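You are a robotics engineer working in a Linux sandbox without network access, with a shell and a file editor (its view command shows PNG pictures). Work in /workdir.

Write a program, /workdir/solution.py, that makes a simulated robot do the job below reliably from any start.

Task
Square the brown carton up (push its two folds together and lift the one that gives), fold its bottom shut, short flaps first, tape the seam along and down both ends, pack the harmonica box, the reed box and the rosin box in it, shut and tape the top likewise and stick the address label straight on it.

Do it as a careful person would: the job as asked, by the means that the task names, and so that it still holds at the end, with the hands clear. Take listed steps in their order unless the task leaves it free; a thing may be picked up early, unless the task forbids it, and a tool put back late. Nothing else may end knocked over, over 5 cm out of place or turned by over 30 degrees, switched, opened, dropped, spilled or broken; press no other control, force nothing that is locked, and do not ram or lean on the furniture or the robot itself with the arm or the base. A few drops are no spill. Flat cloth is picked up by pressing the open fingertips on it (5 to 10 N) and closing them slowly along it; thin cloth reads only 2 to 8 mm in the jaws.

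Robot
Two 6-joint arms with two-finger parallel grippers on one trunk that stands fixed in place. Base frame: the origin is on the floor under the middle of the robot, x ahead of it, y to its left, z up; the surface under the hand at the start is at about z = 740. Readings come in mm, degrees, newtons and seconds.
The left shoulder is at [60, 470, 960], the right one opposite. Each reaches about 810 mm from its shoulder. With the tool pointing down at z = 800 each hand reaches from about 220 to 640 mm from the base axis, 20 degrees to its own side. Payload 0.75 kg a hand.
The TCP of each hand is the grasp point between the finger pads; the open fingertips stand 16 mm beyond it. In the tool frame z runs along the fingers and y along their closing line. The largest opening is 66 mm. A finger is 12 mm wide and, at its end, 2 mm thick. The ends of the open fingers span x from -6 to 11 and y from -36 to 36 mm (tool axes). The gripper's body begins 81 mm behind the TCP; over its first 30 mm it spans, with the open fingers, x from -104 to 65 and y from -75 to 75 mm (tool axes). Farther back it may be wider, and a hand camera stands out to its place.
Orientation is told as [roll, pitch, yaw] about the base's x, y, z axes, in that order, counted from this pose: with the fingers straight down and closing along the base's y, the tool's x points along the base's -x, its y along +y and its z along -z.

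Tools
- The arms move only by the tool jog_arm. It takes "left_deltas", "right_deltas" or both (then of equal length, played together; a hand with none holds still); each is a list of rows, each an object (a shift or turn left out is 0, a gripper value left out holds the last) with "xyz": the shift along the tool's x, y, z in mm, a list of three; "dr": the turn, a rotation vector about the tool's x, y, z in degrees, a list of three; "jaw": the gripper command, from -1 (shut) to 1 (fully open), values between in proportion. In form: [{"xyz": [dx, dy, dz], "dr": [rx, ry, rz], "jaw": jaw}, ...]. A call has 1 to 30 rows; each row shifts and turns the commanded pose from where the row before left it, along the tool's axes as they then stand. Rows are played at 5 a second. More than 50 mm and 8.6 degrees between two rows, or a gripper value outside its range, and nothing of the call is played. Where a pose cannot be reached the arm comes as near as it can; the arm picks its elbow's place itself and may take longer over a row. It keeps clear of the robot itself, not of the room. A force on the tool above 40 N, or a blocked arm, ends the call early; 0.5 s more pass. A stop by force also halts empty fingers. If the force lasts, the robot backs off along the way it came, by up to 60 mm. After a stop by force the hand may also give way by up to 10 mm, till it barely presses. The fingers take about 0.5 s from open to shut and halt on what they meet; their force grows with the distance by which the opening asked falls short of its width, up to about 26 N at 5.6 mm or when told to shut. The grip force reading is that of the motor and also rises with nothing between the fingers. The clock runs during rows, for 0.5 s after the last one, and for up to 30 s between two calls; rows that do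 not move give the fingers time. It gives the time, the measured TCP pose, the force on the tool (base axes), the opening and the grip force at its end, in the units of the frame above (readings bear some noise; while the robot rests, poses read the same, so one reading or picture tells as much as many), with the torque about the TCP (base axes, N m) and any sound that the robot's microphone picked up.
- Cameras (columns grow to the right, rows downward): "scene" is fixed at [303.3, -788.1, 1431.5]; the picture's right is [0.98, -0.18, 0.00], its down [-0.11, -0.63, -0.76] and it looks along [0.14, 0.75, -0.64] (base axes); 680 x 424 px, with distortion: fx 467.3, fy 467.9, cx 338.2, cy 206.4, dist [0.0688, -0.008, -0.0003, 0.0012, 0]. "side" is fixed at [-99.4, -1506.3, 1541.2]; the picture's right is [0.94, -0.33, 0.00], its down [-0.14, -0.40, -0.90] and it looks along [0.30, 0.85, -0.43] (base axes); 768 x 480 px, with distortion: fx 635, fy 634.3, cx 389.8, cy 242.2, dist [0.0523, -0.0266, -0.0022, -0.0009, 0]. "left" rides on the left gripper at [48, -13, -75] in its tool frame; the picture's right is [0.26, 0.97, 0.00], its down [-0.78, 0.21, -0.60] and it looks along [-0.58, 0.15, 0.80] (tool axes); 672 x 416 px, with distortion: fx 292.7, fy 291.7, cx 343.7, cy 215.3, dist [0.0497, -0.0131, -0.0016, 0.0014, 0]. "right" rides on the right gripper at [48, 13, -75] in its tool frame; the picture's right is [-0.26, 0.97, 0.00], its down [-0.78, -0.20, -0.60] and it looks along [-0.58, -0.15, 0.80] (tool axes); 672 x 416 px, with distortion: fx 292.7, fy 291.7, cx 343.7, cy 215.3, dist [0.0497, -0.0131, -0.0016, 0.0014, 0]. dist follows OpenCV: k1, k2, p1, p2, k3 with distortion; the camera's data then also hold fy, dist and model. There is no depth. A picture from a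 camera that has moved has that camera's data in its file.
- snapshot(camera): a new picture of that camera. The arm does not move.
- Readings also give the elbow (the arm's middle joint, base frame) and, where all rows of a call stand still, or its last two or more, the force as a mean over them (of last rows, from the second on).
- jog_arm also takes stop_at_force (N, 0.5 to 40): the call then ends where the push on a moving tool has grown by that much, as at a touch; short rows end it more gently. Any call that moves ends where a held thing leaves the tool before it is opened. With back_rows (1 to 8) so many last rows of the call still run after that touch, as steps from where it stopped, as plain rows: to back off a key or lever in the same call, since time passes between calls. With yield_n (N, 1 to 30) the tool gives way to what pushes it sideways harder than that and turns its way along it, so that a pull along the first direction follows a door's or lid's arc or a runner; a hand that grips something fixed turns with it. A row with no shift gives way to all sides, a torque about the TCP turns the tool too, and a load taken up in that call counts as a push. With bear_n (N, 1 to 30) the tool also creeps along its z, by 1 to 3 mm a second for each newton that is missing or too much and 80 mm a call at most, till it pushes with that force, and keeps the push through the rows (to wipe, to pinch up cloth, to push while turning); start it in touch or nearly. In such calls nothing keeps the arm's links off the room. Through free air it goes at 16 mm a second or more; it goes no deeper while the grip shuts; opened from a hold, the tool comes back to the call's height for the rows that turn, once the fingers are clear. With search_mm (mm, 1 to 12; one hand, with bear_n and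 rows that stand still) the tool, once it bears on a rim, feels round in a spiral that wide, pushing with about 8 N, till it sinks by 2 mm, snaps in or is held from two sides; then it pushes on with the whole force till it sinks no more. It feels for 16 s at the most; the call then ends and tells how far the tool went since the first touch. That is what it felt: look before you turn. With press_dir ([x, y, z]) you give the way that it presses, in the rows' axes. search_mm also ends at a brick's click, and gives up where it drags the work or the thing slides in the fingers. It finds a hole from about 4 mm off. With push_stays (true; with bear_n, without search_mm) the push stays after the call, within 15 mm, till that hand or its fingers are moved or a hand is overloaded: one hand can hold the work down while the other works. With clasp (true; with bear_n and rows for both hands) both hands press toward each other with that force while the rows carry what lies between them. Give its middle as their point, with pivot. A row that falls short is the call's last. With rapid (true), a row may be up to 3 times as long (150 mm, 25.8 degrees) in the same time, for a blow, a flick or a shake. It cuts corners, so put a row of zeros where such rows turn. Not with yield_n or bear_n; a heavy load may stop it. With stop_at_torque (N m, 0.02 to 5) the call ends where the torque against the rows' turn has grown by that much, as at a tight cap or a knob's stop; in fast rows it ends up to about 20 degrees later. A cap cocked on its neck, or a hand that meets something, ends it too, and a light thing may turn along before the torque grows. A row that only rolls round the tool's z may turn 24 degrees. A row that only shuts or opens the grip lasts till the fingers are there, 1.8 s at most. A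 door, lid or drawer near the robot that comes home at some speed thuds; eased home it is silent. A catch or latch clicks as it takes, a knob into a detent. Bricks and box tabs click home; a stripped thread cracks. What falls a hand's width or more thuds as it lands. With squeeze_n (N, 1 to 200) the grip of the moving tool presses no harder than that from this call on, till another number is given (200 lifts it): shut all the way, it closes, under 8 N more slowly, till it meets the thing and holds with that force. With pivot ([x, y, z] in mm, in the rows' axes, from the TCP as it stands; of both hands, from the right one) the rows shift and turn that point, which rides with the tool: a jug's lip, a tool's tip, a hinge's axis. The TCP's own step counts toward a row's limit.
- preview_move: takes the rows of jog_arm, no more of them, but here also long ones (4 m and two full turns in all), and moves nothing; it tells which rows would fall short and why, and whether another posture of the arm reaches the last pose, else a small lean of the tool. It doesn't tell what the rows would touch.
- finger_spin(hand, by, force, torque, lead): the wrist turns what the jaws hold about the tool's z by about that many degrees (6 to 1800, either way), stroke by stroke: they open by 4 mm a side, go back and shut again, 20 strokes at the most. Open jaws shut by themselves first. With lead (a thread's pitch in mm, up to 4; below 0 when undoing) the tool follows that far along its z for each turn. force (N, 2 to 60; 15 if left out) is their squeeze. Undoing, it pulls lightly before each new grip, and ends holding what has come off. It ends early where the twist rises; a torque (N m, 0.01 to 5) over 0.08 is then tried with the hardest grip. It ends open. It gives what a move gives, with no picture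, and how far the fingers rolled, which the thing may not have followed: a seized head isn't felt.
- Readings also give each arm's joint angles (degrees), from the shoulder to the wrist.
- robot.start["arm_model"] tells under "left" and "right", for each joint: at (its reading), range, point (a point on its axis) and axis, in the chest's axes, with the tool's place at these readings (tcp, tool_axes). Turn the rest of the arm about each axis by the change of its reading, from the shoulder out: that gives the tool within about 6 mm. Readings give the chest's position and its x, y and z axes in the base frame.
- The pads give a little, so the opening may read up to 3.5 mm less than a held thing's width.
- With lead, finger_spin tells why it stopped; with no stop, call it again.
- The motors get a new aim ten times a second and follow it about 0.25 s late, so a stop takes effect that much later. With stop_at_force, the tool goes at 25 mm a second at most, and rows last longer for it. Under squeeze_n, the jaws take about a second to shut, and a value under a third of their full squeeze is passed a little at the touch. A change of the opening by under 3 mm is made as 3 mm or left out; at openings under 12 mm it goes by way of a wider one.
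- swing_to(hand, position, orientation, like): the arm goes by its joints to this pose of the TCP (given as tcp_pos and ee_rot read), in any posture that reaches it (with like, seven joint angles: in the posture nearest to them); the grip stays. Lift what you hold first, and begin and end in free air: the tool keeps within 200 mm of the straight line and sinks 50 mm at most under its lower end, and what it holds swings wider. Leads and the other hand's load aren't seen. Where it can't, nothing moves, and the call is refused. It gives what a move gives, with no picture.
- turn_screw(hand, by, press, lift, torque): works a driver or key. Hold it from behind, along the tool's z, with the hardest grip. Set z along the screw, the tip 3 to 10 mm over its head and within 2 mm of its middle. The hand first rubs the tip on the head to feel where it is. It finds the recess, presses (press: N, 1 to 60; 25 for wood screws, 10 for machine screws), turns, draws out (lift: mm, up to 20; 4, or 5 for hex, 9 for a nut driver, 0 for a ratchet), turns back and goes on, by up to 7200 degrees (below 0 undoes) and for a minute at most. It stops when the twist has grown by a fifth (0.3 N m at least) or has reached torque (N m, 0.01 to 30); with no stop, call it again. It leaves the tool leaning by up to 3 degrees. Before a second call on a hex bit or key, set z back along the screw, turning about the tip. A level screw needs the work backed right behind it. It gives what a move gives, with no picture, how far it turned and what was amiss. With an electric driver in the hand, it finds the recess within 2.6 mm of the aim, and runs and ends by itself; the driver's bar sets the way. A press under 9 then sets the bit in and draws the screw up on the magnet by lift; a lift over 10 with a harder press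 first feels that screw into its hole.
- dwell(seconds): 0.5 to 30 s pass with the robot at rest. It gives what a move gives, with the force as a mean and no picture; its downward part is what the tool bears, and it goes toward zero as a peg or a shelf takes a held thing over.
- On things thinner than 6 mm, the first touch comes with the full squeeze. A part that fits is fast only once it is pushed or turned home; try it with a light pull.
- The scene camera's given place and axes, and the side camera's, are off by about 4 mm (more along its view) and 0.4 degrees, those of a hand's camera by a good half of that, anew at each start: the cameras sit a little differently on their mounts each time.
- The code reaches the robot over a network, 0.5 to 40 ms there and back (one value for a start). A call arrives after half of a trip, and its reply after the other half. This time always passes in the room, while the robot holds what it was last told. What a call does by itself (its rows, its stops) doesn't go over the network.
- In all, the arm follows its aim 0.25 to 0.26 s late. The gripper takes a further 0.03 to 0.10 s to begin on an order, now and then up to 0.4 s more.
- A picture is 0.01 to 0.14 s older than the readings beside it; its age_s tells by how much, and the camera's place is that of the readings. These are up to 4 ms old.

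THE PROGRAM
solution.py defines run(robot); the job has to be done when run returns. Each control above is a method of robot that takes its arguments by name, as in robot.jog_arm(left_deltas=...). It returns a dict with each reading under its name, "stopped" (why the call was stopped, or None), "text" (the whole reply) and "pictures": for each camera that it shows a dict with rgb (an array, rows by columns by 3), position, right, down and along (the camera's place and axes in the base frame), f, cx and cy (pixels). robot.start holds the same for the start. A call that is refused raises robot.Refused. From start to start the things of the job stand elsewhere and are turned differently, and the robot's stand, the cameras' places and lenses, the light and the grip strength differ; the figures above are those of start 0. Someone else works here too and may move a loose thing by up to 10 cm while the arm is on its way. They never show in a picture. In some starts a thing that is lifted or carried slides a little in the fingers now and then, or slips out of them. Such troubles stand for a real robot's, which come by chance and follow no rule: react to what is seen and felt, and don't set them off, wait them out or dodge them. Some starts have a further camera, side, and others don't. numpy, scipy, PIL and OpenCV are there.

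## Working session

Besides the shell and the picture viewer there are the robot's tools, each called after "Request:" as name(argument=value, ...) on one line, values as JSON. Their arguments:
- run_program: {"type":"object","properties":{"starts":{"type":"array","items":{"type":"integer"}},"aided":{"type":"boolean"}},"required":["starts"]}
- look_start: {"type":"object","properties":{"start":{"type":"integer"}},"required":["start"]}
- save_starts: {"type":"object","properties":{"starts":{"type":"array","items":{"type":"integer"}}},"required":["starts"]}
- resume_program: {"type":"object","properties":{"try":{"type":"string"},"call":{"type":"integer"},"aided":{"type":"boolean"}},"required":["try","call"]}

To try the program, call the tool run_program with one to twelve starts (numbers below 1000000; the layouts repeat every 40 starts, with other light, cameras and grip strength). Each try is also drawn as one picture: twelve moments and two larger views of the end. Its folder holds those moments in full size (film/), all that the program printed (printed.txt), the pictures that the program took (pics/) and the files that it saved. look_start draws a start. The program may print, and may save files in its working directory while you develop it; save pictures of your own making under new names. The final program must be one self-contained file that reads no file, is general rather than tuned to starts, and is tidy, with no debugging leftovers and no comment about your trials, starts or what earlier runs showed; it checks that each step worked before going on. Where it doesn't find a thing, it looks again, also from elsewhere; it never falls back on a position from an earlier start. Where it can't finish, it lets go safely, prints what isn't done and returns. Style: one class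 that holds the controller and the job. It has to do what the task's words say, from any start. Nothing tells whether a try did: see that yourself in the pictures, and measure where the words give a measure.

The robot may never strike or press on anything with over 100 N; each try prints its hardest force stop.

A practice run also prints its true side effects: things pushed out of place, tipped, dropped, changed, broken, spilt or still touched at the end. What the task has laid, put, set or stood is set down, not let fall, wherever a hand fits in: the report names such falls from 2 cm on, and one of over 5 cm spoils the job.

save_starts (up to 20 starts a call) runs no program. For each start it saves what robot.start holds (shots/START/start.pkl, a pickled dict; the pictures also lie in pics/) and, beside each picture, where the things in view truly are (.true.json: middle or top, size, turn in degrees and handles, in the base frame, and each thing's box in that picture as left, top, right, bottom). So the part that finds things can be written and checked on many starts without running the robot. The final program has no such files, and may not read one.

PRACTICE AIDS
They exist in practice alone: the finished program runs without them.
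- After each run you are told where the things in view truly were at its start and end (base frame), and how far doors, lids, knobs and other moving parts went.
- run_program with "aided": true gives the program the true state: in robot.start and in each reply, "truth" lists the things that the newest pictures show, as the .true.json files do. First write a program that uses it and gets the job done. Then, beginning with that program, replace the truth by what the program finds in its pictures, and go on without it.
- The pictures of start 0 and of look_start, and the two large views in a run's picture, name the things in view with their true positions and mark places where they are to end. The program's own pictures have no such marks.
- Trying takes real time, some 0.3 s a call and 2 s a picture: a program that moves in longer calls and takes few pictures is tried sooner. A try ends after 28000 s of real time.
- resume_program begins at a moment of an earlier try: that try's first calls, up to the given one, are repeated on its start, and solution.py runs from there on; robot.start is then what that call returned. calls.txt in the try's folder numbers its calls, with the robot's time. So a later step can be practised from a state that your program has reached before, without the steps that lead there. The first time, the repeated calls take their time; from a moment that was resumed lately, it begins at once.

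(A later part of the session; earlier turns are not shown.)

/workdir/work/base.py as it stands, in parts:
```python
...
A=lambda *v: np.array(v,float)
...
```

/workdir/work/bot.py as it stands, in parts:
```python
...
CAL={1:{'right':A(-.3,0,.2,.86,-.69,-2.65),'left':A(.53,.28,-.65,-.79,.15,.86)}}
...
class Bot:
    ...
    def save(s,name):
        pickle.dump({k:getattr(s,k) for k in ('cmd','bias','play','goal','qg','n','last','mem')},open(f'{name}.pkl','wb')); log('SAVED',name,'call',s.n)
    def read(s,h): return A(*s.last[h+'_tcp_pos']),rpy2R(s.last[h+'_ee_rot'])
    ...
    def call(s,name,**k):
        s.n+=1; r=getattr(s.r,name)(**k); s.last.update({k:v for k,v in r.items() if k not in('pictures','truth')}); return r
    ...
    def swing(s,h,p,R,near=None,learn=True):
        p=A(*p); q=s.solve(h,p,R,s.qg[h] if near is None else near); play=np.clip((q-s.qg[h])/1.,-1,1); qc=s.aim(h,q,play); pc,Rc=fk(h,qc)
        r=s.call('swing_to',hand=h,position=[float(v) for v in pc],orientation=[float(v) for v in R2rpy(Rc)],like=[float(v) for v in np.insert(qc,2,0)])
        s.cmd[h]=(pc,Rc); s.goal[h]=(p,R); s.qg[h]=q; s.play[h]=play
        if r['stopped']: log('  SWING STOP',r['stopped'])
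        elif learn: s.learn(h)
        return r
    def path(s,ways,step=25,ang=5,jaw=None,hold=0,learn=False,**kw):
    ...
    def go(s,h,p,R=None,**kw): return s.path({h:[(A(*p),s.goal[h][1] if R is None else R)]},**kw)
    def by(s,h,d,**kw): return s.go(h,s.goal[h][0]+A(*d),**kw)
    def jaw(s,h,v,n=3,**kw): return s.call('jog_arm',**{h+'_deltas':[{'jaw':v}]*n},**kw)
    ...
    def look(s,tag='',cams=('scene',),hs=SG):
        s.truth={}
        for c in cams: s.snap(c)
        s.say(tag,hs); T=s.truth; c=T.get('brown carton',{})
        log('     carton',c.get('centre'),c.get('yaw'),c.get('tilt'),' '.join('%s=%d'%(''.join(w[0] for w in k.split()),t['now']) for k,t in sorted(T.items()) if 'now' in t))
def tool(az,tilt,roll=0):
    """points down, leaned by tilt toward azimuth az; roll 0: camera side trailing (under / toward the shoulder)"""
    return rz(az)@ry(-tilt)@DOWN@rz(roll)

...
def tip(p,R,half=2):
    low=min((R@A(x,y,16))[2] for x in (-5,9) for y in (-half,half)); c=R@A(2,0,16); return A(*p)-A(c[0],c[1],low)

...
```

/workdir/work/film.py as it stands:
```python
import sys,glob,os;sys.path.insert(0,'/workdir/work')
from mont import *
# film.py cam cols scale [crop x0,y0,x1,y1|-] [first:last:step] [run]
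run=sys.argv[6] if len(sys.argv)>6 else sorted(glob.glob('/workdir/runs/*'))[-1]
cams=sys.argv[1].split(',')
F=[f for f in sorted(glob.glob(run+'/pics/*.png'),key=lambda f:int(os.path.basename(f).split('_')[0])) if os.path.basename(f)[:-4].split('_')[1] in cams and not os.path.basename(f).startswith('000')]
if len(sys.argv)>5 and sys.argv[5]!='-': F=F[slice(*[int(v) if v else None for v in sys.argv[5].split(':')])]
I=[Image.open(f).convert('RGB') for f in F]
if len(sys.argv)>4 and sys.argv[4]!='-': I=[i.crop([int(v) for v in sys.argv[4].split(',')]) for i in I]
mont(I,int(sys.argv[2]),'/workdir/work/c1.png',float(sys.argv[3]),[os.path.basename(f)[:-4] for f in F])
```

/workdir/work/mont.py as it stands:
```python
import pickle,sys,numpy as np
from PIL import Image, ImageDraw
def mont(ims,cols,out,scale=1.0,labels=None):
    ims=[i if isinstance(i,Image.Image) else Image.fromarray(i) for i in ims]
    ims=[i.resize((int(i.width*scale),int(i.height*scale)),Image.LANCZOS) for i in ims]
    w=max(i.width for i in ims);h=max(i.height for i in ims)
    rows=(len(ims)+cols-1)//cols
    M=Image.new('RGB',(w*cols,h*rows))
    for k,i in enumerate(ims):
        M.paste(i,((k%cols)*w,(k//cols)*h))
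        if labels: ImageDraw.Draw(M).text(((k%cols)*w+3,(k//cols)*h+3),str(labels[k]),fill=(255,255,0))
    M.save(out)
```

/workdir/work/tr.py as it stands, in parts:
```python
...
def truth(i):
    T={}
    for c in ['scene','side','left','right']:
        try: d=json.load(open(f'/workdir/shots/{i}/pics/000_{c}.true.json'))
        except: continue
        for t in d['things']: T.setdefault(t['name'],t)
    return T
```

```bash
cd /workdir
cat > /workdir/work/sq.py <<'E'
from bot import *
C=('scene','side')
def square(b,X=390,yA=-45,shift=80,top=138,dwell=60):
    RL=tool(-80,42,90); RR=tool(90,25,90); yB=yA-240; yC=yA-410
    if RL[0,0]<0: RL=tool(-80,42,-90)
    b.call('jog_arm',left_deltas=[{'jaw':-1}],right_deltas=[{'jaw':1}])
    u=RR[:,1]*np.sign(RR[2,1]); low=lambda L: A(*L)+33*u-RR@A(2,0,16)
    b.swing('left',tip((X,yA+30,830),RL),RL); b.swing('right',low((X,yC-25,830)),RR)
    b.go('left',tip((X,yA+13,760),RL),learn=True); b.go('right',low((X,yC-15,760)),learn=True)
    b.path({'left':[(tip((X,yA+13,736),RL),RL)],'right':[(low((X,yC-15,741)),RR)]},step=5)
    b.path({'left':[(tip((X,yA+2,736),RL),RL)],'right':[(low((X,yC+3,741)),RR)]},step=5); b.look('in',C)
    pl=b.goal['left'][0]
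    def W(a,s=0):
        f=np.interp(a,[0,8,25,130],[1,1,.35,.35]); t=math.radians(a); c=A(X,yB-s-170*math.cos(t)-3*math.sin(t),743+170*math.sin(t)+3.3)
        d=np.interp(a,[2,12],[12,28]); L=c+A(0,d*math.tan(math.radians(25)) if a<65 else d/math.tan(t),-d)
        pre=26*f*A(-.2,math.cos(t/2),-.35*math.sin(t/2)); w=np.interp(a,[70,82],[0,1]); pre=pre*(1-w)+w*A(0,2+3*math.cos(t),-4)
        return (pl+A(-14,-10,0)*f+A(0,-s,0),RL),(low(L+pre),RR)
    def run(w,left=True):
        b.path({**({'left':[x[0] for x in w]} if left else {}),'right':[x[1] for x in w]},step=8)
    run([W(2.4)]); b.look('pre',C)
    for a0,a1 in [(2.4,20),(20,45),(45,70)]:
        run([W(a) for a in np.linspace(a0,a1,8)[1:]]); b.look('a%d'%a1,C)
    run([W(70,shift)]); b.look('shift',C)
    run([W(a,shift) for a in (76,82,86)]); b.look('86',C); b.save('s1')
    b.by('left',(0,40,10),step=10); b.by('left',(-40,170,170)); b.look('leftoff',C)
    for a0,a1 in [(86,110),(110,top)]:
        run([W(a,shift) for a in np.linspace(a0,a1,8)[1:]],False); b.look('a%d'%a1,C)
    for i in range(dwell//30): b.call('dwell',seconds=30)
    b.look('dwelt',C)
    run([W(a,shift) for a in np.linspace(top,90,12)[1:]],False); b.look('back',C)
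    b.by('right',(0,-25,40),step=8); b.look('free',C)
    b.save('s2')
E
cat > /workdir/solution.py <<'E'
import sys; sys.path.insert(0,'/workdir/work')
from sq import *
def run(robot):
    b=Bot(robot,CAL[1]); square(b)
E
```

```text
(no output)
```

Request:
run_program(starts=[1], aided=true)

```text
start 1: the program ran to its end; ended at 106 s after 47 calls; force stops 0; side effects: none; picture: runs/027_start1/film.png
truly, at the start (base frame, mm): brown carton middle [390.0, -165.0, 742.0], turned -90.0 degrees; harmonica box middle [274.0, 33.0, 755.0], turned 102.0 degrees; brown carton inside top [345.0, -165.0, 828.0], turned -90.0 degrees; reed box middle [369.0, 109.0, 753.0], turned -75.0 degrees; rosin box middle [513.0, 178.0, 754.0], turned 156.0 degrees; address label middle [520.0, 70.0, 815.0], turned -90.0 degrees; brown carton back wall middle [390.0, -335.0, 752.0], turned to 178.0 degrees (shut 90.0, open 0.0); brown carton back top flap middle [484.0, -335.0, 752.0], turned to 0.0 degrees (shut 90.0, open 0.0); brown carton front top flap middle [484.0, -165.0, 742.0], turned to 0.0 degrees (shut 90.0, open 0.0); brown carton left wall middle [390.0, -130.0, 749.0], turned to 2.0 degrees (shut 90.0, open 0.0); brown carton left top flap middle [480.0, -130.0, 749.0], turned to 0.0 degrees (shut 90.0, open 0.0); brown carton back bottom flap middle [296.0, -335.0, 752.0], turned to 0.0 degrees (shut 90.0, open 0.0); brown carton front bottom flap middle [296.0, -165.0, 742.0], turned to 0.0 degrees (shut 90.0, open 0.0); brown carton left bottom flap middle [300.0, -130.0, 749.0], turned to 0.0 degrees (shut 90.0, open 0.0); label feeder middle [546.0, 70.0, 777.0], turned -90.0 degrees; blue tape gun middle [414.0, -586.0,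 769.0], turned 10.0 degrees
truly, at the end (base frame, mm): brown carton middle [388.0, -152.0, 742.0], turned -89.0 degrees; harmonica box middle [273.0, 48.0, 755.0], turned 99.0 degrees; brown carton inside top [344.0, -153.0, 828.0], turned -89.0 degrees; reed box middle [361.0, 56.0, 753.0], turned -75.0 degrees; rosin box middle [513.0, 178.0, 754.0], turned 156.0 degrees; address label middle [520.0, 70.0, 815.0], turned -90.0 degrees; brown carton back wall middle [392.0, -322.0, 752.0], turned to 178.0 degrees (shut 90.0, open 0.0); brown carton back bottom flap middle [298.0, -324.0, 751.0], turned to 0.2 degrees (shut 90.0, open 0.0); brown carton back top flap middle [486.0, -320.0, 751.0], turned to 0.2 degrees (shut 90.0, open 0.0); label feeder middle [546.0, 70.0, 777.0], turned -90.0 degrees; brown carton left wall middle [388.0, -117.0, 749.0], turned to 2.0 degrees (shut 90.0, open 0.0); blue tape gun middle [414.0, -586.0, 769.0], turned 10.0 degrees; brown carton left bottom flap middle [298.0, -119.0, 749.0], turned to 0.1 degrees (shut 90.0, open 0.0); brown carton left top flap middle [477.0, -115.0, 749.0], turned to 0.1 degrees (shut 90.0, open 0.0); brown carton front bottom flap middle [294.0, -154.0, 742.0], turned to 0.0 degrees (shut 90.0, open 0.0); brown carton front top flap middle [482.0, -150.0, 742.0], turned to 0.0 degrees (shut 90.0, open 0.0)
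truly, parts that move: brown carton back wall turns from 90 (shut) to 0 (open) degrees: 178 at the start, 178 to 178 on the way, 178 at the end; brown carton back top flap turns from 90 (shut) to 0 (open) degrees: 0 at the start, 0 to 0.2 on the way, 0.2 at the end; brown carton front top flap turns from 90 (shut) to 0 (open) degrees: 0 at the start, 0 to 0 on the way, 0 at the end; brown carton left wall turns from 90 (shut) to 0 (open) degrees: 2 at the start, 2 to 2 on the way, 2 at the end; brown carton left top flap turns from 90 (shut) to 0 (open) degrees: 0 at the start, 0 to 0.1 on the way, 0.1 at the end; brown carton back bottom flap turns from 90 (shut) to 0 (open) degrees: 0 at the start, 0 to 0.2 on the way, 0.2 at the end; brown carton front bottom flap turns from 90 (shut) to 0 (open) degrees: 0 at the start, 0 to 0 on the way, 0 at the end; brown carton left bottom flap turns from 90 (shut) to 0 (open) degrees: 0 at the start, 0 to 0.1 on the way, 0.1 at the end
```

```bash
cd /workdir; work/lg; python3 work/film.py side 4 0.6 160,40,680,400
```

```text
in #9 t=11 L p[394.  -34.1 762.8] e[ 7.9 -1.3 13.6] F[-6.4, 10.4, 14.9] g0.0 R p[ 392.3 -429.   769. ] e[ 0.3 -0.1 -0.5] F[2.0, -2.4, 1.6] g65.9
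     carton [390.0, -165.0, 742.0] -90.0 0 bbf=0 btf=0 bw=178 fbf=0 ftf=0 lbf=0 ltf=0 lw=2
pre #12 t=13 L p[393.9 -38.3 763.6] e[21.7  4.5 14.4] F[4.5, 2.8, 11.3] g0.0 R p[ 387.9 -403.   768.9] e[ 1.1 -3.1 -0.1] F[4.2, -3.1, -1.7] g65.9
     carton [388.0, -139.0, 742.0] -91.0 0 bbf=0 btf=0 bw=178 fbf=0 ftf=0 lbf=0 ltf=0 lw=2
a20 #15 t=15 L p[390.1 -39.8 763.9] e[11.5 -1.6 14.6] F[-1.5, 2.8, 9.8] g0.0 R p[ 389.2 -393.7  803.6] e[-0.   2.  -0.4] F[-0.7, 0.6, -5.1] g65.9
     carton [387.0, -129.0, 751.0] -90.0 4 bbf=0 btf=0 bw=178 fbf=0 ftf=0 lbf=0 ltf=0 lw=2 rbf=0
a45 #18 t=18 L p[388.5 -39.7 763.4] e[ 7.2 -3.4 14.2] F[-1.9, 2.6, 8.7] g0.0 R p[ 390.3 -362.9  865.6] e[ 0.1 -0.2 -0.1] F[0.4, -0.8, -5.2] g65.9
     carton [387.0, -129.0, 742.0] -90.0 0 bbf=0 btf=0 bw=178 fbf=0 ftf=0 lbf=0 ltf=0 lw=2 rbf=0
a70 #21 t=22 L p[388.6 -39.7 763.3] e[ 7.3 -3.4 14.1] F[-2.6, 2.8, 9.7] g0.0 R p[ 389.9 -305.3  905.4] e[-0.2 -0.2  0.7] F[0.8, -1.2, -5.2] g65.9
     carton [387.0, -129.0, 742.0] -90.0 0 bbf=0 btf=0 bw=178 fbf=0 ftf=0 lbf=0 ltf=0 lw=2
shift #24 t=24 L p[ 389.7 -116.   761.7] e[ 8.5  0.3 12.5] F[-4.5, 11.0, 9.5] g0.0 R p[ 388.3 -384.4  904.9] e[-1.9  0.8  0.2] F[5.8, 0.6, -0.9] g65.9
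     carton [388.0, -152.0, 742.0] -89.0 0 bbf=0 btf=0 bw=178 fbf=0 ftf=0 lbf=0 ltf=0 lw=2
86 #27 t=26 L p[ 389.3 -116.6  761.8] e[ 8.  -0.3 12.6] F[-4.3, 8.3, 8.3] g0.0 R p[ 392.2 -352.   914. ] e[0.2 0.5 1.6] F[-0.7, -0.9, -2.6] g65.9
     carton [388.0, -152.0, 742.0] -89.0 0 bbf=0 btf=0 bw=178 fbf=0 ftf=0 lbf=0 ltf=0 lw=2
SAVED s1 call 27
leftoff #31 t=31 L p[343.3  93.5 926.6] e[ 2.  -0.2 -2.6] F[5.8, -5.2, -2.9] g0.0 R p[ 392.7 -351.9  914.7] e[0.7 0.6 2.3] F[0.4, -1.4, -2.2] g65.9
     carton [388.0, -152.0, 742.0] -89.0 0 bbf=0 btf=0 bw=178 fbf=0 ftf=0 lbf=0 ltf=0 lw=2
a110 #34 t=34 L p[341.8  94.8 926.7] e[ 0.5  1.1 -2.5] F[4.7, -4.2, -2.5] g0.0 R p[ 392.4 -296.4  904. ] e[ 0.4 -0.6  1.5] F[-4.9, -3.2, 0.2] g65.9
     carton [388.0, -152.0, 742.0] -89.0 0 bbf=0 btf=0 bw=178 fbf=0 ftf=0 lbf=0 ltf=0 lw=2
a138 #37 t=38 L p[341.7  95.1 926.7] e[ 0.4  1.4 -2.5] F[3.7, -3.5, -2.3] g0.0 R p[ 393.9 -247.7  857.7] e[1.9 1.1 1.2] F[-2.3, -1.8, 2.1] g65.9
     carton [388.0, -152.0, 742.0] -89.0 0 bbf=0 btf=0 bw=178 fbf=0 ftf=0 lbf=0 ltf=0 lw=2
dwelt #41 t=99 L p[342.2  96.2 929.6] e[0.9 2.5 0.4] F[1.2, -0.2, -0.6] g0.0 R p[ 392.9 -245.9  855.2] e[ 0.9  2.9 -1.3] F[-0.2, 0.0, 0.5] g65.9
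     carton [388.0, -152.0, 742.0] -89.0 0 bbf=0 btf=0 bw=178 fbf=0 ftf=0 lbf=0 ltf=0 lw=2
back #44 t=104 L p[342.2  96.2 929.7] e[0.9 2.5 0.5] F[0.5, 0.4, -0.4] g0.0 R p[ 390.5 -341.4  913.7] e[-1.5  1.5  0.9] F[5.7, 1.6, -1.5] g65.9
     carton [388.0, -152.0, 742.0] -89.0 0 bbf=0 btf=0 bw=178 fbf=0 ftf=0 lbf=0 ltf=0 lw=2
free #47 t=106 L p[342.2  96.2 929.7] e[0.9 2.5 0.5] F[0.2, -0.2, -1.3] g0.0 R p[ 392.  -367.5  953.2] e[0.  0.3 0.5] F[-0.4, 0.5, -4.9] g65.9
     carton [388.0, -152.0, 742.0] -89.0 0 bbf=0 btf=0 bw=178 fbf=0 ftf=0 lbf=0 ltf=0 lw=2
SAVED s2 call 47
```

View /workdir/work/c1.png

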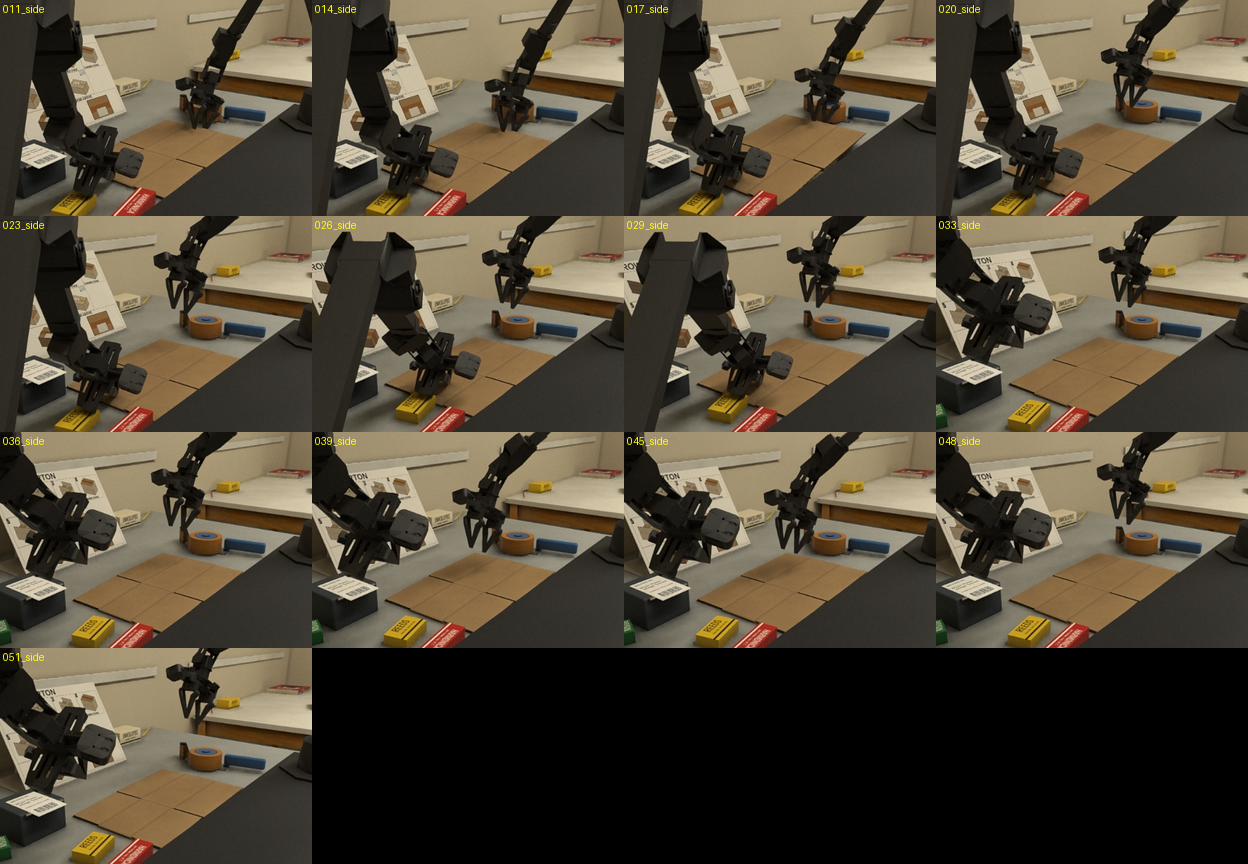

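```bash
cd /workdir; python3 - <<'E'
s=open('work/sq.py').read()
s=s.replace("RL=tool(-80,42,90); RR","RL=tool(-85,33,90); RR").replace("if RL[0,0]<0: RL=tool(-80,42,-90)","ro=90 if RL[0,0]>0 else -90; RL=tool(-85,33,ro)")
s=s.replace("return (pl+A(-14,-10,0)*f+A(0,-s,0),RL),","R=tool(-85,33+s/10,ro)\n        return (tip(A(X,yA+2-s,736)+A(-14,-10,0)*f,R),R),")
open('work/sq.py','w').write(s)
E
```

```text
(no output)
```

Request:
run_program(starts=[1], aided=true)

```text
start 1: the program ran to its end; ended at 102 s after 47 calls; force stops 2, the hardest at 44 N; side effects: post carton right is still touched; picture: runs/028_start1/film.png
truly, at the start (base frame, mm): brown carton middle [390.0, -165.0, 742.0], turned -90.0 degrees; harmonica box middle [274.0, 33.0, 755.0], turned 102.0 degrees; brown carton inside top [345.0, -165.0, 828.0], turned -90.0 degrees; reed box middle [369.0, 109.0, 753.0], turned -75.0 degrees; rosin box middle [513.0, 178.0, 754.0], turned 156.0 degrees; address label middle [520.0, 70.0, 815.0], turned -90.0 degrees; brown carton back wall middle [390.0, -335.0, 752.0], turned to 178.0 degrees (shut 90.0, open 0.0); brown carton back top flap middle [484.0, -335.0, 752.0], turned to 0.0 degrees (shut 90.0, open 0.0); brown carton front top flap middle [484.0, -165.0, 742.0], turned to 0.0 degrees (shut 90.0, open 0.0); brown carton left wall middle [390.0, -130.0, 749.0], turned to 2.0 degrees (shut 90.0, open 0.0); brown carton left top flap middle [480.0, -130.0, 749.0], turned to 0.0 degrees (shut 90.0, open 0.0); brown carton back bottom flap middle [296.0, -335.0, 752.0], turned to 0.0 degrees (shut 90.0, open 0.0); brown carton front bottom flap middle [296.0, -165.0, 742.0], turned to 0.0 degrees (shut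 90.0, open 0.0); brown carton left bottom flap middle [300.0, -130.0, 749.0], turned to 0.0 degrees (shut 90.0, open 0.0); label feeder middle [546.0, 70.0, 777.0], turned -90.0 degrees; blue tape gun middle [414.0, -586.0, 769.0], turned 10.0 degrees
truly, at the end (base frame, mm): brown carton middle [379.0, -93.0, 795.0], turned -90.0 degrees; harmonica box middle [275.0, 73.0, 755.0], turned 95.0 degrees; brown carton inside top [335.0, -54.0, 873.0], turned -90.0 degrees; reed box middle [369.0, 109.0, 753.0], turned -75.0 degrees; rosin box middle [513.0, 178.0, 754.0], turned 156.0 degrees; address label middle [522.0, 74.0, 815.0], turned -91.0 degrees; brown carton right wall middle [379.0, -275.0, 890.0], turned to 2.0 degrees (shut 90.0, open 0.0); brown carton back wall middle [379.0, -241.0, 880.0], turned to 178.0 degrees (shut 90.0, open 0.0); brown carton right top flap middle [469.0, -275.0, 890.0], turned to -0.1 degrees (shut 90.0, open 0.0); brown carton back top flap middle [473.0, -241.0, 880.0], turned to 0.1 degrees (shut 90.0, open 0.0); brown carton right bottom flap middle [289.0, -275.0, 890.0], turned to 0.0 degrees (shut 90.0, open 0.0); brown carton back bottom flap middle [286.0, -241.0, 880.0], turned to -0.0 degrees (shut 90.0, open 0.0); brown carton left wall middle [379.0, -59.0, 786.0], turned to 2.0 degrees (shut 90.0, open 0.0); brown carton left bottom flap middle [289.0, -59.0, 786.0], turned to 0.2 degrees (shut 90.0, open 0.0); brown carton front bottom flap middle [286.0, -93.0, 795.0], turned to 0.1 degrees (shut 90.0, open 0.0); brown carton left top flap middle [469.0, -59.0, 785.0], turned to 0.7 degrees (shut 90.0, open 0.0)
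truly, parts that move: brown carton back wall turns from 90 (shut) to 0 (open) degrees: 178 at the start, 177.9 to 178 on the way, 178 at the end; brown carton back top flap turns from 90 (shut) to 0 (open) degrees: 0 at the start, 0 to 0.1 on the way, 0.1 at the end; brown carton front top flap turns from 90 (shut) to 0 (open) degrees: 0 at the start, -0.3 to 0.4 on the way, -0.3 at the end; brown carton left wall turns from 90 (shut) to 0 (open) degrees: 2 at the start, 2 to 2.1 on the way, 2 at the end; brown carton left top flap turns from 90 (shut) to 0 (open) degrees: 0 at the start, -0.4 to 0.7 on the way, 0.7 at the end; brown carton back bottom flap turns from 90 (shut) to 0 (open) degrees: 0 at the start, 0 to 0 on the way, -0 at the end; brown carton front bottom flap turns from 90 (shut) to 0 (open) degrees: 0 at the start, 0 to 0.1 on the way, 0.1 at the end; brown carton left bottom flap turns from 90 (shut) to 0 (open) degrees: 0 at the start, 0 to 0.2 on the way, 0.2 at the end
```

```bash
cd /workdir; work/lg; python3 work/film.py side 4 0.6 160,40,680,400
```

```text
in #9 t=12 L p[388.  -35.4 755.6] e[ 0.7 -0.9  5. ] F[-6.0, 7.1, 3.2] g0.0 R p[ 392.5 -429.   769. ] e[ 0.5 -0.1 -0.5] F[4.1, -1.7, -0.7] g65.9
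     carton [390.0, -165.0, 742.0] -90.0 0 bbf=0 btf=0 bw=178 fbf=0 ftf=0 lbf=0 ltf=0 lw=2
pre #12 t=14 L p[388.2 -35.3 754.8] e[15.   9.2  4.3] F[2.1, 8.3, 7.8] g0.0 R p[ 392.5 -427.9  768.2] e[  5.7 -27.9  -0.8] F[3.1, -19.0, -1.9] g66.1
     carton [390.0, -165.0, 742.0] -90.0 0 bbf=0 btf=0 bw=178 fbf=0 ftf=0 lbf=0 ltf=0 lw=2
a20 #15 t=16 L p[390.7 -32.5 755.1] e[11.1  7.4  4.6] F[-3.9, 8.8, 8.3] g0.0 R p[ 396.9 -423.6  803.1] e[  7.7 -27.9  -0.9] F[-1.4, -14.7, -4.0] g65.9
     carton [393.0, -162.0, 752.0] -90.0 5 bbf=0 btf=0 bw=178 fbf=0 ftf=0 lbf=0 ltf=0 lw=2 rbf=0
a45 #18 t=19 L p[392.7 -31.6 755.3] e[10.3  6.4  4.8] F[-2.2, 4.9, 2.1] g0.0 R p[ 391.5 -367.2  865.6] e[ 1.3 -4.5 -0.1] F[-0.2, -1.6, -4.8] g65.9
     carton [394.0, -154.0, 785.0] -90.0 21 bbf=0 btf=0 bw=178 fbf=0 ftf=0 lbf=0 ltf=0 lw=2 rbf=0
a70 #21 t=23 L p[392.5 -31.8 754.4] e[10.1  6.2  3.9] F[-4.4, 8.0, 4.8] g0.0 R p[ 400.2 -325.7  909.9] e[ 10.  -20.5   5.2] F[-2.1, -13.8, 3.3] g65.9
     carton [395.0, -145.0, 804.0] -89.0 31 bbf=0 btf=0 bw=178 fbf=0 ftf=0 lbf=0 ltf=0 lw=2 rbf=0
shift #24 t=26 L p[409.1 -97.1 751.4] e[26.9 19.1  2. ] F[-7.6, 19.4, 5.0] g0.0 R p[ 392.  -393.   906.8] e[ 1.8 -7.8  2.1] F[4.3, -5.0, 2.0] g65.9
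     carton [405.0, -212.0, 803.0] -93.0 31 bbf=0 btf=0 bw=177 fbf=0 ftf=0 lbf=0 ltf=0 lw=2 rbf=0
86 #27 t=27 L p[409.4 -97.8 751.3] e[27.2 18.4  1.9] F[-6.1, 20.0, 6.3] g0.0 R p[ 404.7 -385.1  921.9] e[ 12.7 -32.5   9.6] F[-1.8, -20.6, 10.3] g66.1
     carton [407.0, -210.0, 807.0] -92.0 33 bbf=0 btf=0 bw=177 fbf=0 ftf=0 lbf=0 ltf=0 lw=2 rbf=0
SAVED s1 call 27
leftoff #31 t=32 L p[344.4  93.9 929.7] e[2.2 0.1 0.3] F[4.6, -4.1, -2.5] g0.0 R p[ 397.2 -352.7  921.6] e[ 5.2 -0.1  9.3] F[1.2, -1.2, 0.8] g65.9
     carton [381.0, -141.0, 796.0] -87.0 27 bbf=0 btf=0 bw=177 fbf=0 ftf=0 lbf=0 ltf=0 lw=2 rbf=0
a110 #34 t=35 L p[343.4  94.9 929.6] e[1.2 1.1 0.2] F[4.9, -3.9, -2.2] g0.0 R p[ 393.2 -297.6  903.4] e[ 1.2 -1.8  0.9] F[-5.5, -3.3, 0.4] g65.9
     carton [372.0, -101.0, 797.0] -88.0 27 bbf=0 btf=0 bw=177 fbf=0 ftf=0 lbf=0 ltf=0 lw=2 rbf=0
   STOP stopped in row 10 (right hand): the force on the tool passed its limit at 42 N (the readings are from after the stop); the commanded pose is now the measured one
a138 #37 t=38 L p[344.3  94.5 930.5] e[2.2 0.7 1.1] F[2.3, -2.2, 1.5] g0.0 R p[ 399.7 -283.6  888.6] e[0. 0. 0.] F[1.0, 1.5, -1.1] g65.9
     carton [379.0, -94.0, 797.0] -89.0 27 bbf=0 btf=0 bw=178 fbf=0 ftf=0 lbf=0 ltf=0 lw=2 rbf=0
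dwelt #41 t=99 L p[343.4  95.  929.8] e[1.2 1.2 0.4] F[0.6, 0.2, 0.1] g0.0 R p[ 398.5 -285.   889.9] e[-1.2 -1.5  1.3] F[1.0, 0.6, -0.7] g65.9
     carton [378.0, -96.0, 797.0] -89.0 28 bbf=0 btf=0 bw=178 fbf=0 ftf=0 lbf=0 ltf=0 lw=2 rbf=0
   STOP stopped in row 6 (right hand): the force on the tool passed its limit at 44 N (the readings are from after the stop); the commanded pose is now the measured one
back #44 t=100 L p[343.4  95.1 929.8] e[1.2 1.3 0.4] F[0.5, -1.3, -0.2] g0.0 R p[ 401.1 -283.9  886.2] e[0. 0. 0.] F[-1.0, -1.1, -0.2] g66.1
     carton [381.0, -93.0, 796.0] -90.0 27 bbf=0 btf=0 bw=178 fbf=0 ftf=0 lbf=0 ltf=0 lw=2 rbf=0
free #47 t=102 L p[343.4  95.  929.8] e[1.2 1.2 0.4] F[0.1, -0.8, -0.1] g0.0 R p[ 400.5 -308.6  924.5] e[-0.6  0.4 -1.7] F[0.1, -0.1, -4.0] g65.9
     carton [379.0, -93.0, 795.0] -90.0 27 bbf=0 btf=0 bw=178 fbf=0 ftf=0 lbf=0 ltf=0 lw=2 rbf=0
SAVED s2 call 47
```

```bash
cd /workdir
cat > /workdir/work/sq.py <<'E'
from bot import *
C=('scene','side')
def square(b,X=390,yA=-45,shift=80,top=138,dwell=60):
    RL=tool(-85,33,90); RR=tool(65,40); yB=yA-240; yC=yA-410
    ro=90 if RL[0,0]>0 else -90; RL=tool(-85,33,ro)
    b.call('jog_arm',left_deltas=[{'jaw':-1}],right_deltas=[{'jaw':-1}])
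    b.swing('left',tip((X,yA+30,830),RL),RL); b.swing('right',tip((X,yC-25,830),RR),RR)
    b.go('left',tip((X,yA+13,760),RL),learn=True); b.go('right',tip((X,yC-17,760),RR),learn=True)
    b.path({'left':[(tip((X,yA+13,736),RL),RL)],'right':[(tip((X,yC-17,739),RR),RR)]},step=5)
    b.path({'left':[(tip((X,yA+2,736),RL),RL)],'right':[(tip((X,yC-3,739.5),RR),RR)]},step=5); b.look('in',C)
    def left(f,s=0):
        R=tool(-85,33+s/10,ro); return tip(A(X,yA+2-s,736)+A(-14,-10,0)*f,R),R
    def run(w,left=True):
        b.path({**({'left':[x[0] for x in w]} if left else {}),'right':[x[1] for x in w]},step=8)
    def W(a):
        f=np.interp(a,[0,8,25,130],[1.2,1.2,.3,.3]); t=math.radians(a); R=tool(np.interp(a,[10,45],[65,80]),np.interp(a,[10,50],[40,45]))
        return left(f),(tip((X-6*f,yB-171*math.cos(t)+26*f*math.cos(t/2),739.5+171*math.sin(t)-26*f*math.sin(t/2)),R),R)
    run([W(.5)]); b.look('pre',C)
    for a0,a1 in [(1,20),(20,45),(45,65),(65,25)]:
        run([W(a) for a in np.linspace(a0,a1,8)[1:]]); b.look('a%d'%a1,C)
    b.by('right',(0,-25,10),step=8); b.look('free',C); a0=b.truth['left wall']['now']
    RR=tool(90,25,90); u=RR[:,1]*np.sign(RR[2,1]); low=lambda L: A(*L)+33*u-RR@A(2,0,16)
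    def V(a,s=0,f=.35):
        t=math.radians(a); c=A(X,yB-s-170*math.cos(t)-3*math.sin(t),743+170*math.sin(t)+3.3)
        d=28; L=c+A(0,d*math.tan(math.radians(25)) if a<65 else d/math.tan(t),-d)
        pre=26*f*A(-.2,math.cos(t/2),-.35*math.sin(t/2)); w=np.interp(a,[70,82],[0,1]); pre=pre*(1-w)+w*A(0,2+3*math.cos(t),-4)
        return left(.35,s),(low(L+pre),RR)
    p=V(a0,0,0)[1][0]
    b.by('right',(0,-10,50)); b.jaw('right',1); b.swing('right',p+A(0,-30,60),RR); b.go('right',p+A(0,-25,8)); b.go('right',p+A(0,0,3),step=8); b.look('V',C)
    for a0,a1 in [(a0,45),(45,70)]:
        run([V(a) for a in np.linspace(a0,a1,8)[1:]]); b.look('a%d'%a1,C)
    run([V(70,shift)]); b.look('shift',C)
    run([V(a,shift) for a in (76,82,86)]); b.look('86',C); b.save('s1')
    b.by('left',(0,40,10),step=10); b.by('left',(-40,170,170)); b.look('leftoff',C)
    for a0,a1 in [(86,110),(110,top)]:
        run([V(a,shift) for a in np.linspace(a0,a1,8)[1:]],False); b.look('a%d'%a1,C)
    for i in range(dwell//30): b.call('dwell',seconds=30)
    b.look('dwelt',C)
    run([V(a,shift) for a in np.linspace(top,90,12)[1:]],False); b.look('back',C)
    b.by('right',(0,-25,40),step=8); b.look('free',C)
    b.save('s2')
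E
```

```text
(no output)
```

Request:
run_program(starts=[1], aided=true)

```text
start 1: the program crashed; ended at 43 s after 37 calls; force stops 0; side effects: post carton right is still touched; post carton back is still touched; post carton left is still touched; picture: runs/029_start1/film.png
truly, at the start (base frame, mm): brown carton middle [390.0, -165.0, 742.0], turned -90.0 degrees; harmonica box middle [274.0, 33.0, 755.0], turned 102.0 degrees; brown carton inside top [345.0, -165.0, 828.0], turned -90.0 degrees; reed box middle [369.0, 109.0, 753.0], turned -75.0 degrees; rosin box middle [513.0, 178.0, 754.0], turned 156.0 degrees; address label middle [520.0, 70.0, 815.0], turned -90.0 degrees; brown carton back wall middle [390.0, -335.0, 752.0], turned to 178.0 degrees (shut 90.0, open 0.0); brown carton back top flap middle [484.0, -335.0, 752.0], turned to 0.0 degrees (shut 90.0, open 0.0); brown carton front top flap middle [484.0, -165.0, 742.0], turned to 0.0 degrees (shut 90.0, open 0.0); brown carton left wall middle [390.0, -130.0, 749.0], turned to 2.0 degrees (shut 90.0, open 0.0); brown carton left top flap middle [480.0, -130.0, 749.0], turned to 0.0 degrees (shut 90.0, open 0.0); brown carton back bottom flap middle [296.0, -335.0, 752.0], turned to 0.0 degrees (shut 90.0, open 0.0); brown carton front bottom flap middle [296.0, -165.0, 742.0], turned to 0.0 degrees (shut 90.0, open 0.0); brown carton left bottom flap middle [300.0, -130.0, 749.0], turned to 0.0 degrees (shut 90.0, open 0.0); label feeder middle [546.0, 70.0, 777.0], turned -90.0 degrees; blue tape gun middle [414.0, -586.0, 769.0], turned 10.0 degrees
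truly, at the end (base frame, mm): brown carton middle [394.0, -164.0, 742.0], turned -89.0 degrees; harmonica box middle [274.0, 33.0, 755.0], turned 102.0 degrees; brown carton inside top [350.0, -164.0, 829.0], turned -89.0 degrees; reed box middle [369.0, 109.0, 753.0], turned -75.0 degrees; rosin box middle [513.0, 178.0, 754.0], turned 156.0 degrees; address label middle [520.0, 70.0, 815.0], turned -90.0 degrees; brown carton right wall middle [397.0, -345.0, 803.0], turned to 45.1 degrees (shut 90.0, open 0.0); brown carton left wall middle [394.0, -103.0, 805.0], turned to 45.1 degrees (shut 90.0, open 0.0); brown carton back wall middle [396.0, -284.0, 866.0], turned to 134.9 degrees (shut 90.0, open 0.0); brown carton right bottom flap middle [307.0, -346.0, 802.0], turned to -0.0 degrees (shut 90.0, open 0.0); brown carton right top flap middle [487.0, -344.0, 802.0], turned to -0.0 degrees (shut 90.0, open 0.0); brown carton left bottom flap middle [304.0, -104.0, 805.0], turned to 0.0 degrees (shut 90.0, open 0.0); brown carton back bottom flap middle [302.0, -285.0, 866.0], turned to 0.0 degrees (shut 90.0, open 0.0); brown carton left top flap middle [484.0, -101.0, 805.0], turned to 0.0 degrees (shut 90.0, open 0.0); brown carton back top flap middle [490.0, -283.0, 866.0], turned to 0.0 degrees (shut 90.0, open 0.0); brown carton front bottom flap middle [301.0, -165.0, 742.0], turned to 0.0 degrees (shut 90.0, open 0.0)
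truly, parts that move: brown carton back wall turns from 90 (shut) to 0 (open) degrees: 178 at the start, 113.6 to 178 on the way, 134.9 at the end; brown carton back top flap turns from 90 (shut) to 0 (open) degrees: 0 at the start, 0 to 0 on the way, 0 at the end; brown carton front top flap turns from 90 (shut) to 0 (open) degrees: 0 at the start, 0 to 0 on the way, 0 at the end; brown carton left wall turns from 90 (shut) to 0 (open) degrees: 2 at the start, 2 to 66.4 on the way, 45.1 at the end; brown carton left top flap turns from 90 (shut) to 0 (open) degrees: 0 at the start, 0 to 0 on the way, 0 at the end; brown carton back bottom flap turns from 90 (shut) to 0 (open) degrees: 0 at the start, 0 to 0 on the way, 0 at the end; brown carton front bottom flap turns from 90 (shut) to 0 (open) degrees: 0 at the start, 0 to 0 on the way, 0 at the end; brown carton left bottom flap turns from 90 (shut) to 0 (open) degrees: 0 at the start, 0 to 0 on the way, 0 at the end
Traceback (most recent call last):
  File "solution.py", line 4, in run
    b=Bot(robot,CAL[1]); square(b)
                         ~~~~~~^^^
  File "/workdir/work/sq.py", line 31, in square
    run([V(a) for a in np.linspace(a0,a1,8)[1:]]); b.look('a%d'%a1,C)
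    ~~~^^^^^^^^^^^^^^^^^^^^^^^^^^^^^^^^^^^^^^^^^^
  File "/workdir/work/sq.py", line 14, in run
    b.path({**({'left':[x[0] for x in w]} if left else {}),'right':[x[1] for x in w]},step=8)
    ~~~~~~^^^^^^^^^^^^^^^^^^^^^^^^^^^^^^^^^^^^^^^^^^^^^^^^^^^^^^^^^^^^^^^^^^^^^^^^^^^^^^^^^^^
  File "/workdir/work/bot.py", line 59, in path
    if np.abs(q1-q).max()>60: raise Unreach(f'jump {h} {q} {q1}')
                              ^^^^^^^^^^^^^^^^^^^^^^^^^^^^^^^^^^^
bot.Unreach: jump right [  12.4    6.   118.5 -149.3  -53.9  174.4] [ 13.1   5.9 118.2  30.6  54.   -4.8]
```

```bash
cd /workdir; work/lg; python3 work/film.py side 4 0.6 160,40,680,400
```

```text
in #9 t=14 L p[388.2 -35.9 755.7] e[ 0.9 -1.4  5.2] F[-6.0, 7.3, 3.4] g0.0 R p[ 386.9 -466.9  757.9] e[ 0.6 -1.   0.4] F[4.0, -2.7, -2.8] g0.0
     carton [390.0, -165.0, 742.0] -90.0 0 bbf=0 btf=0 bw=178 fbf=0 ftf=0 lbf=0 ltf=0 lw=2
pre #12 t=16 L p[388.2 -35.9 754.9] e[17.7 10.6  4.4] F[2.1, 9.2, 8.2] g0.0 R p[ 388.3 -464.5  759.5] e[  9.2 -31.8   0.6] F[2.4, -21.0, -3.0] g0.0
     carton [390.0, -165.0, 742.0] -90.0 0 bbf=0 btf=0 bw=178 fbf=0 ftf=0 lbf=0 ltf=0 lw=2
a20 #15 t=19 L p[388.7 -35.1 755.2] e[9.4 5.1 4.7] F[-3.5, 6.2, 5.4] g0.0 R p[ 388.4 -454.2  814.9] e[  5.  -14.5   1.5] F[-0.8, -5.8, -4.0] g0.0
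     carton [390.0, -164.0, 743.0] -90.0 0 bbf=0 btf=0 bw=159 fbf=0 ftf=0 lbf=0 ltf=0 lw=20 rbf=0 rw=20
a45 #18 t=22 L p[390.4 -32.3 753.2] e[7.4 5.1 2.7] F[-4.1, 6.7, 2.5] g0.0 R p[ 390.2 -414.8  876.2] e[ 3.7 -6.4  1.1] F[-0.5, -3.2, -4.8] g0.0
     carton [393.0, -163.0, 743.0] -89.0 1 bbf=0 bw=135 fbf=0 ftf=0 lbf=0 ltf=0 lw=44 rbf=0 rtf=0 rw=44
a65 #21 t=26 L p[390.5 -32.4 753.1] e[7.5 5.  2.6] F[-4.3, 6.8, 3.1] g0.0 R p[ 389.9 -364.4  910. ] e[ 3.5 -3.9  2. ] F[1.3, -3.7, -2.7] g0.0
     carton [392.0, -164.0, 742.0] -90.0 0 bbf=0 btf=0 bw=113 fbf=0 ftf=0 lbf=0 ltf=0 lw=66 rbf=0 rtf=0 rw=66
a25 #24 t=31 L p[390.8 -33.1 753.3] e[7.8 4.3 2.8] F[-2.9, 6.7, 2.1] g0.0 R p[ 387.3 -446.3  829. ] e[ 2.1 -5.2  1. ] F[1.3, -2.2, 3.6] g0.0
     carton [393.0, -163.0, 742.0] -89.0 0 bbf=0 bw=153 fbf=0 ftf=0 lbf=0 ltf=0 lw=26 rbf=0 rtf=0 rw=26
free #27 t=32 L p[389.3 -34.6 753.3] e[6.3 2.8 2.8] F[-2.0, 5.0, 2.1] g0.0 R p[ 387.6 -466.6  839.7] e[ 2.3 -0.6  1.7] F[0.0, 1.1, -4.3] g0.0
     carton [393.0, -164.0, 742.0] -89.0 0 bbf=0 btf=0 bw=164 fbf=0 ftf=0 lbf=0 ltf=0 lw=16 rbf=0 rw=16
V #34 t=40 L p[389.1 -35.2 753.4] e[6.  2.3 2.9] F[-1.5, 2.9, 2.2] g0.0 R p[ 390.9 -416.2  797. ] e[-1.1 -3.2  0.4] F[0.8, -2.2, 2.7] g65.7
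     carton [393.0, -165.0, 742.0] -89.0 0 bbf=0 btf=0 bw=164 fbf=0 ftf=0 lbf=0 ltf=0 lw=15 rbf=0 rw=15
a45 #37 t=43 L p[391.1 -33.9 753.1] e[8.8 4.1 2.6] F[-1.5, 4.7, 1.5] g0.0 R p[ 392.1 -370.9  867.7] e[ 1.9 -8.2  1.9] F[-0.7, -5.2, -1.1] g65.9
     carton [394.0, -164.0, 742.0] -89.0 0 bbf=0 btf=0 bw=134 fbf=0 ftf=0 lbf=0 ltf=0 lw=45 rbf=0 rtf=0 rw=45
```

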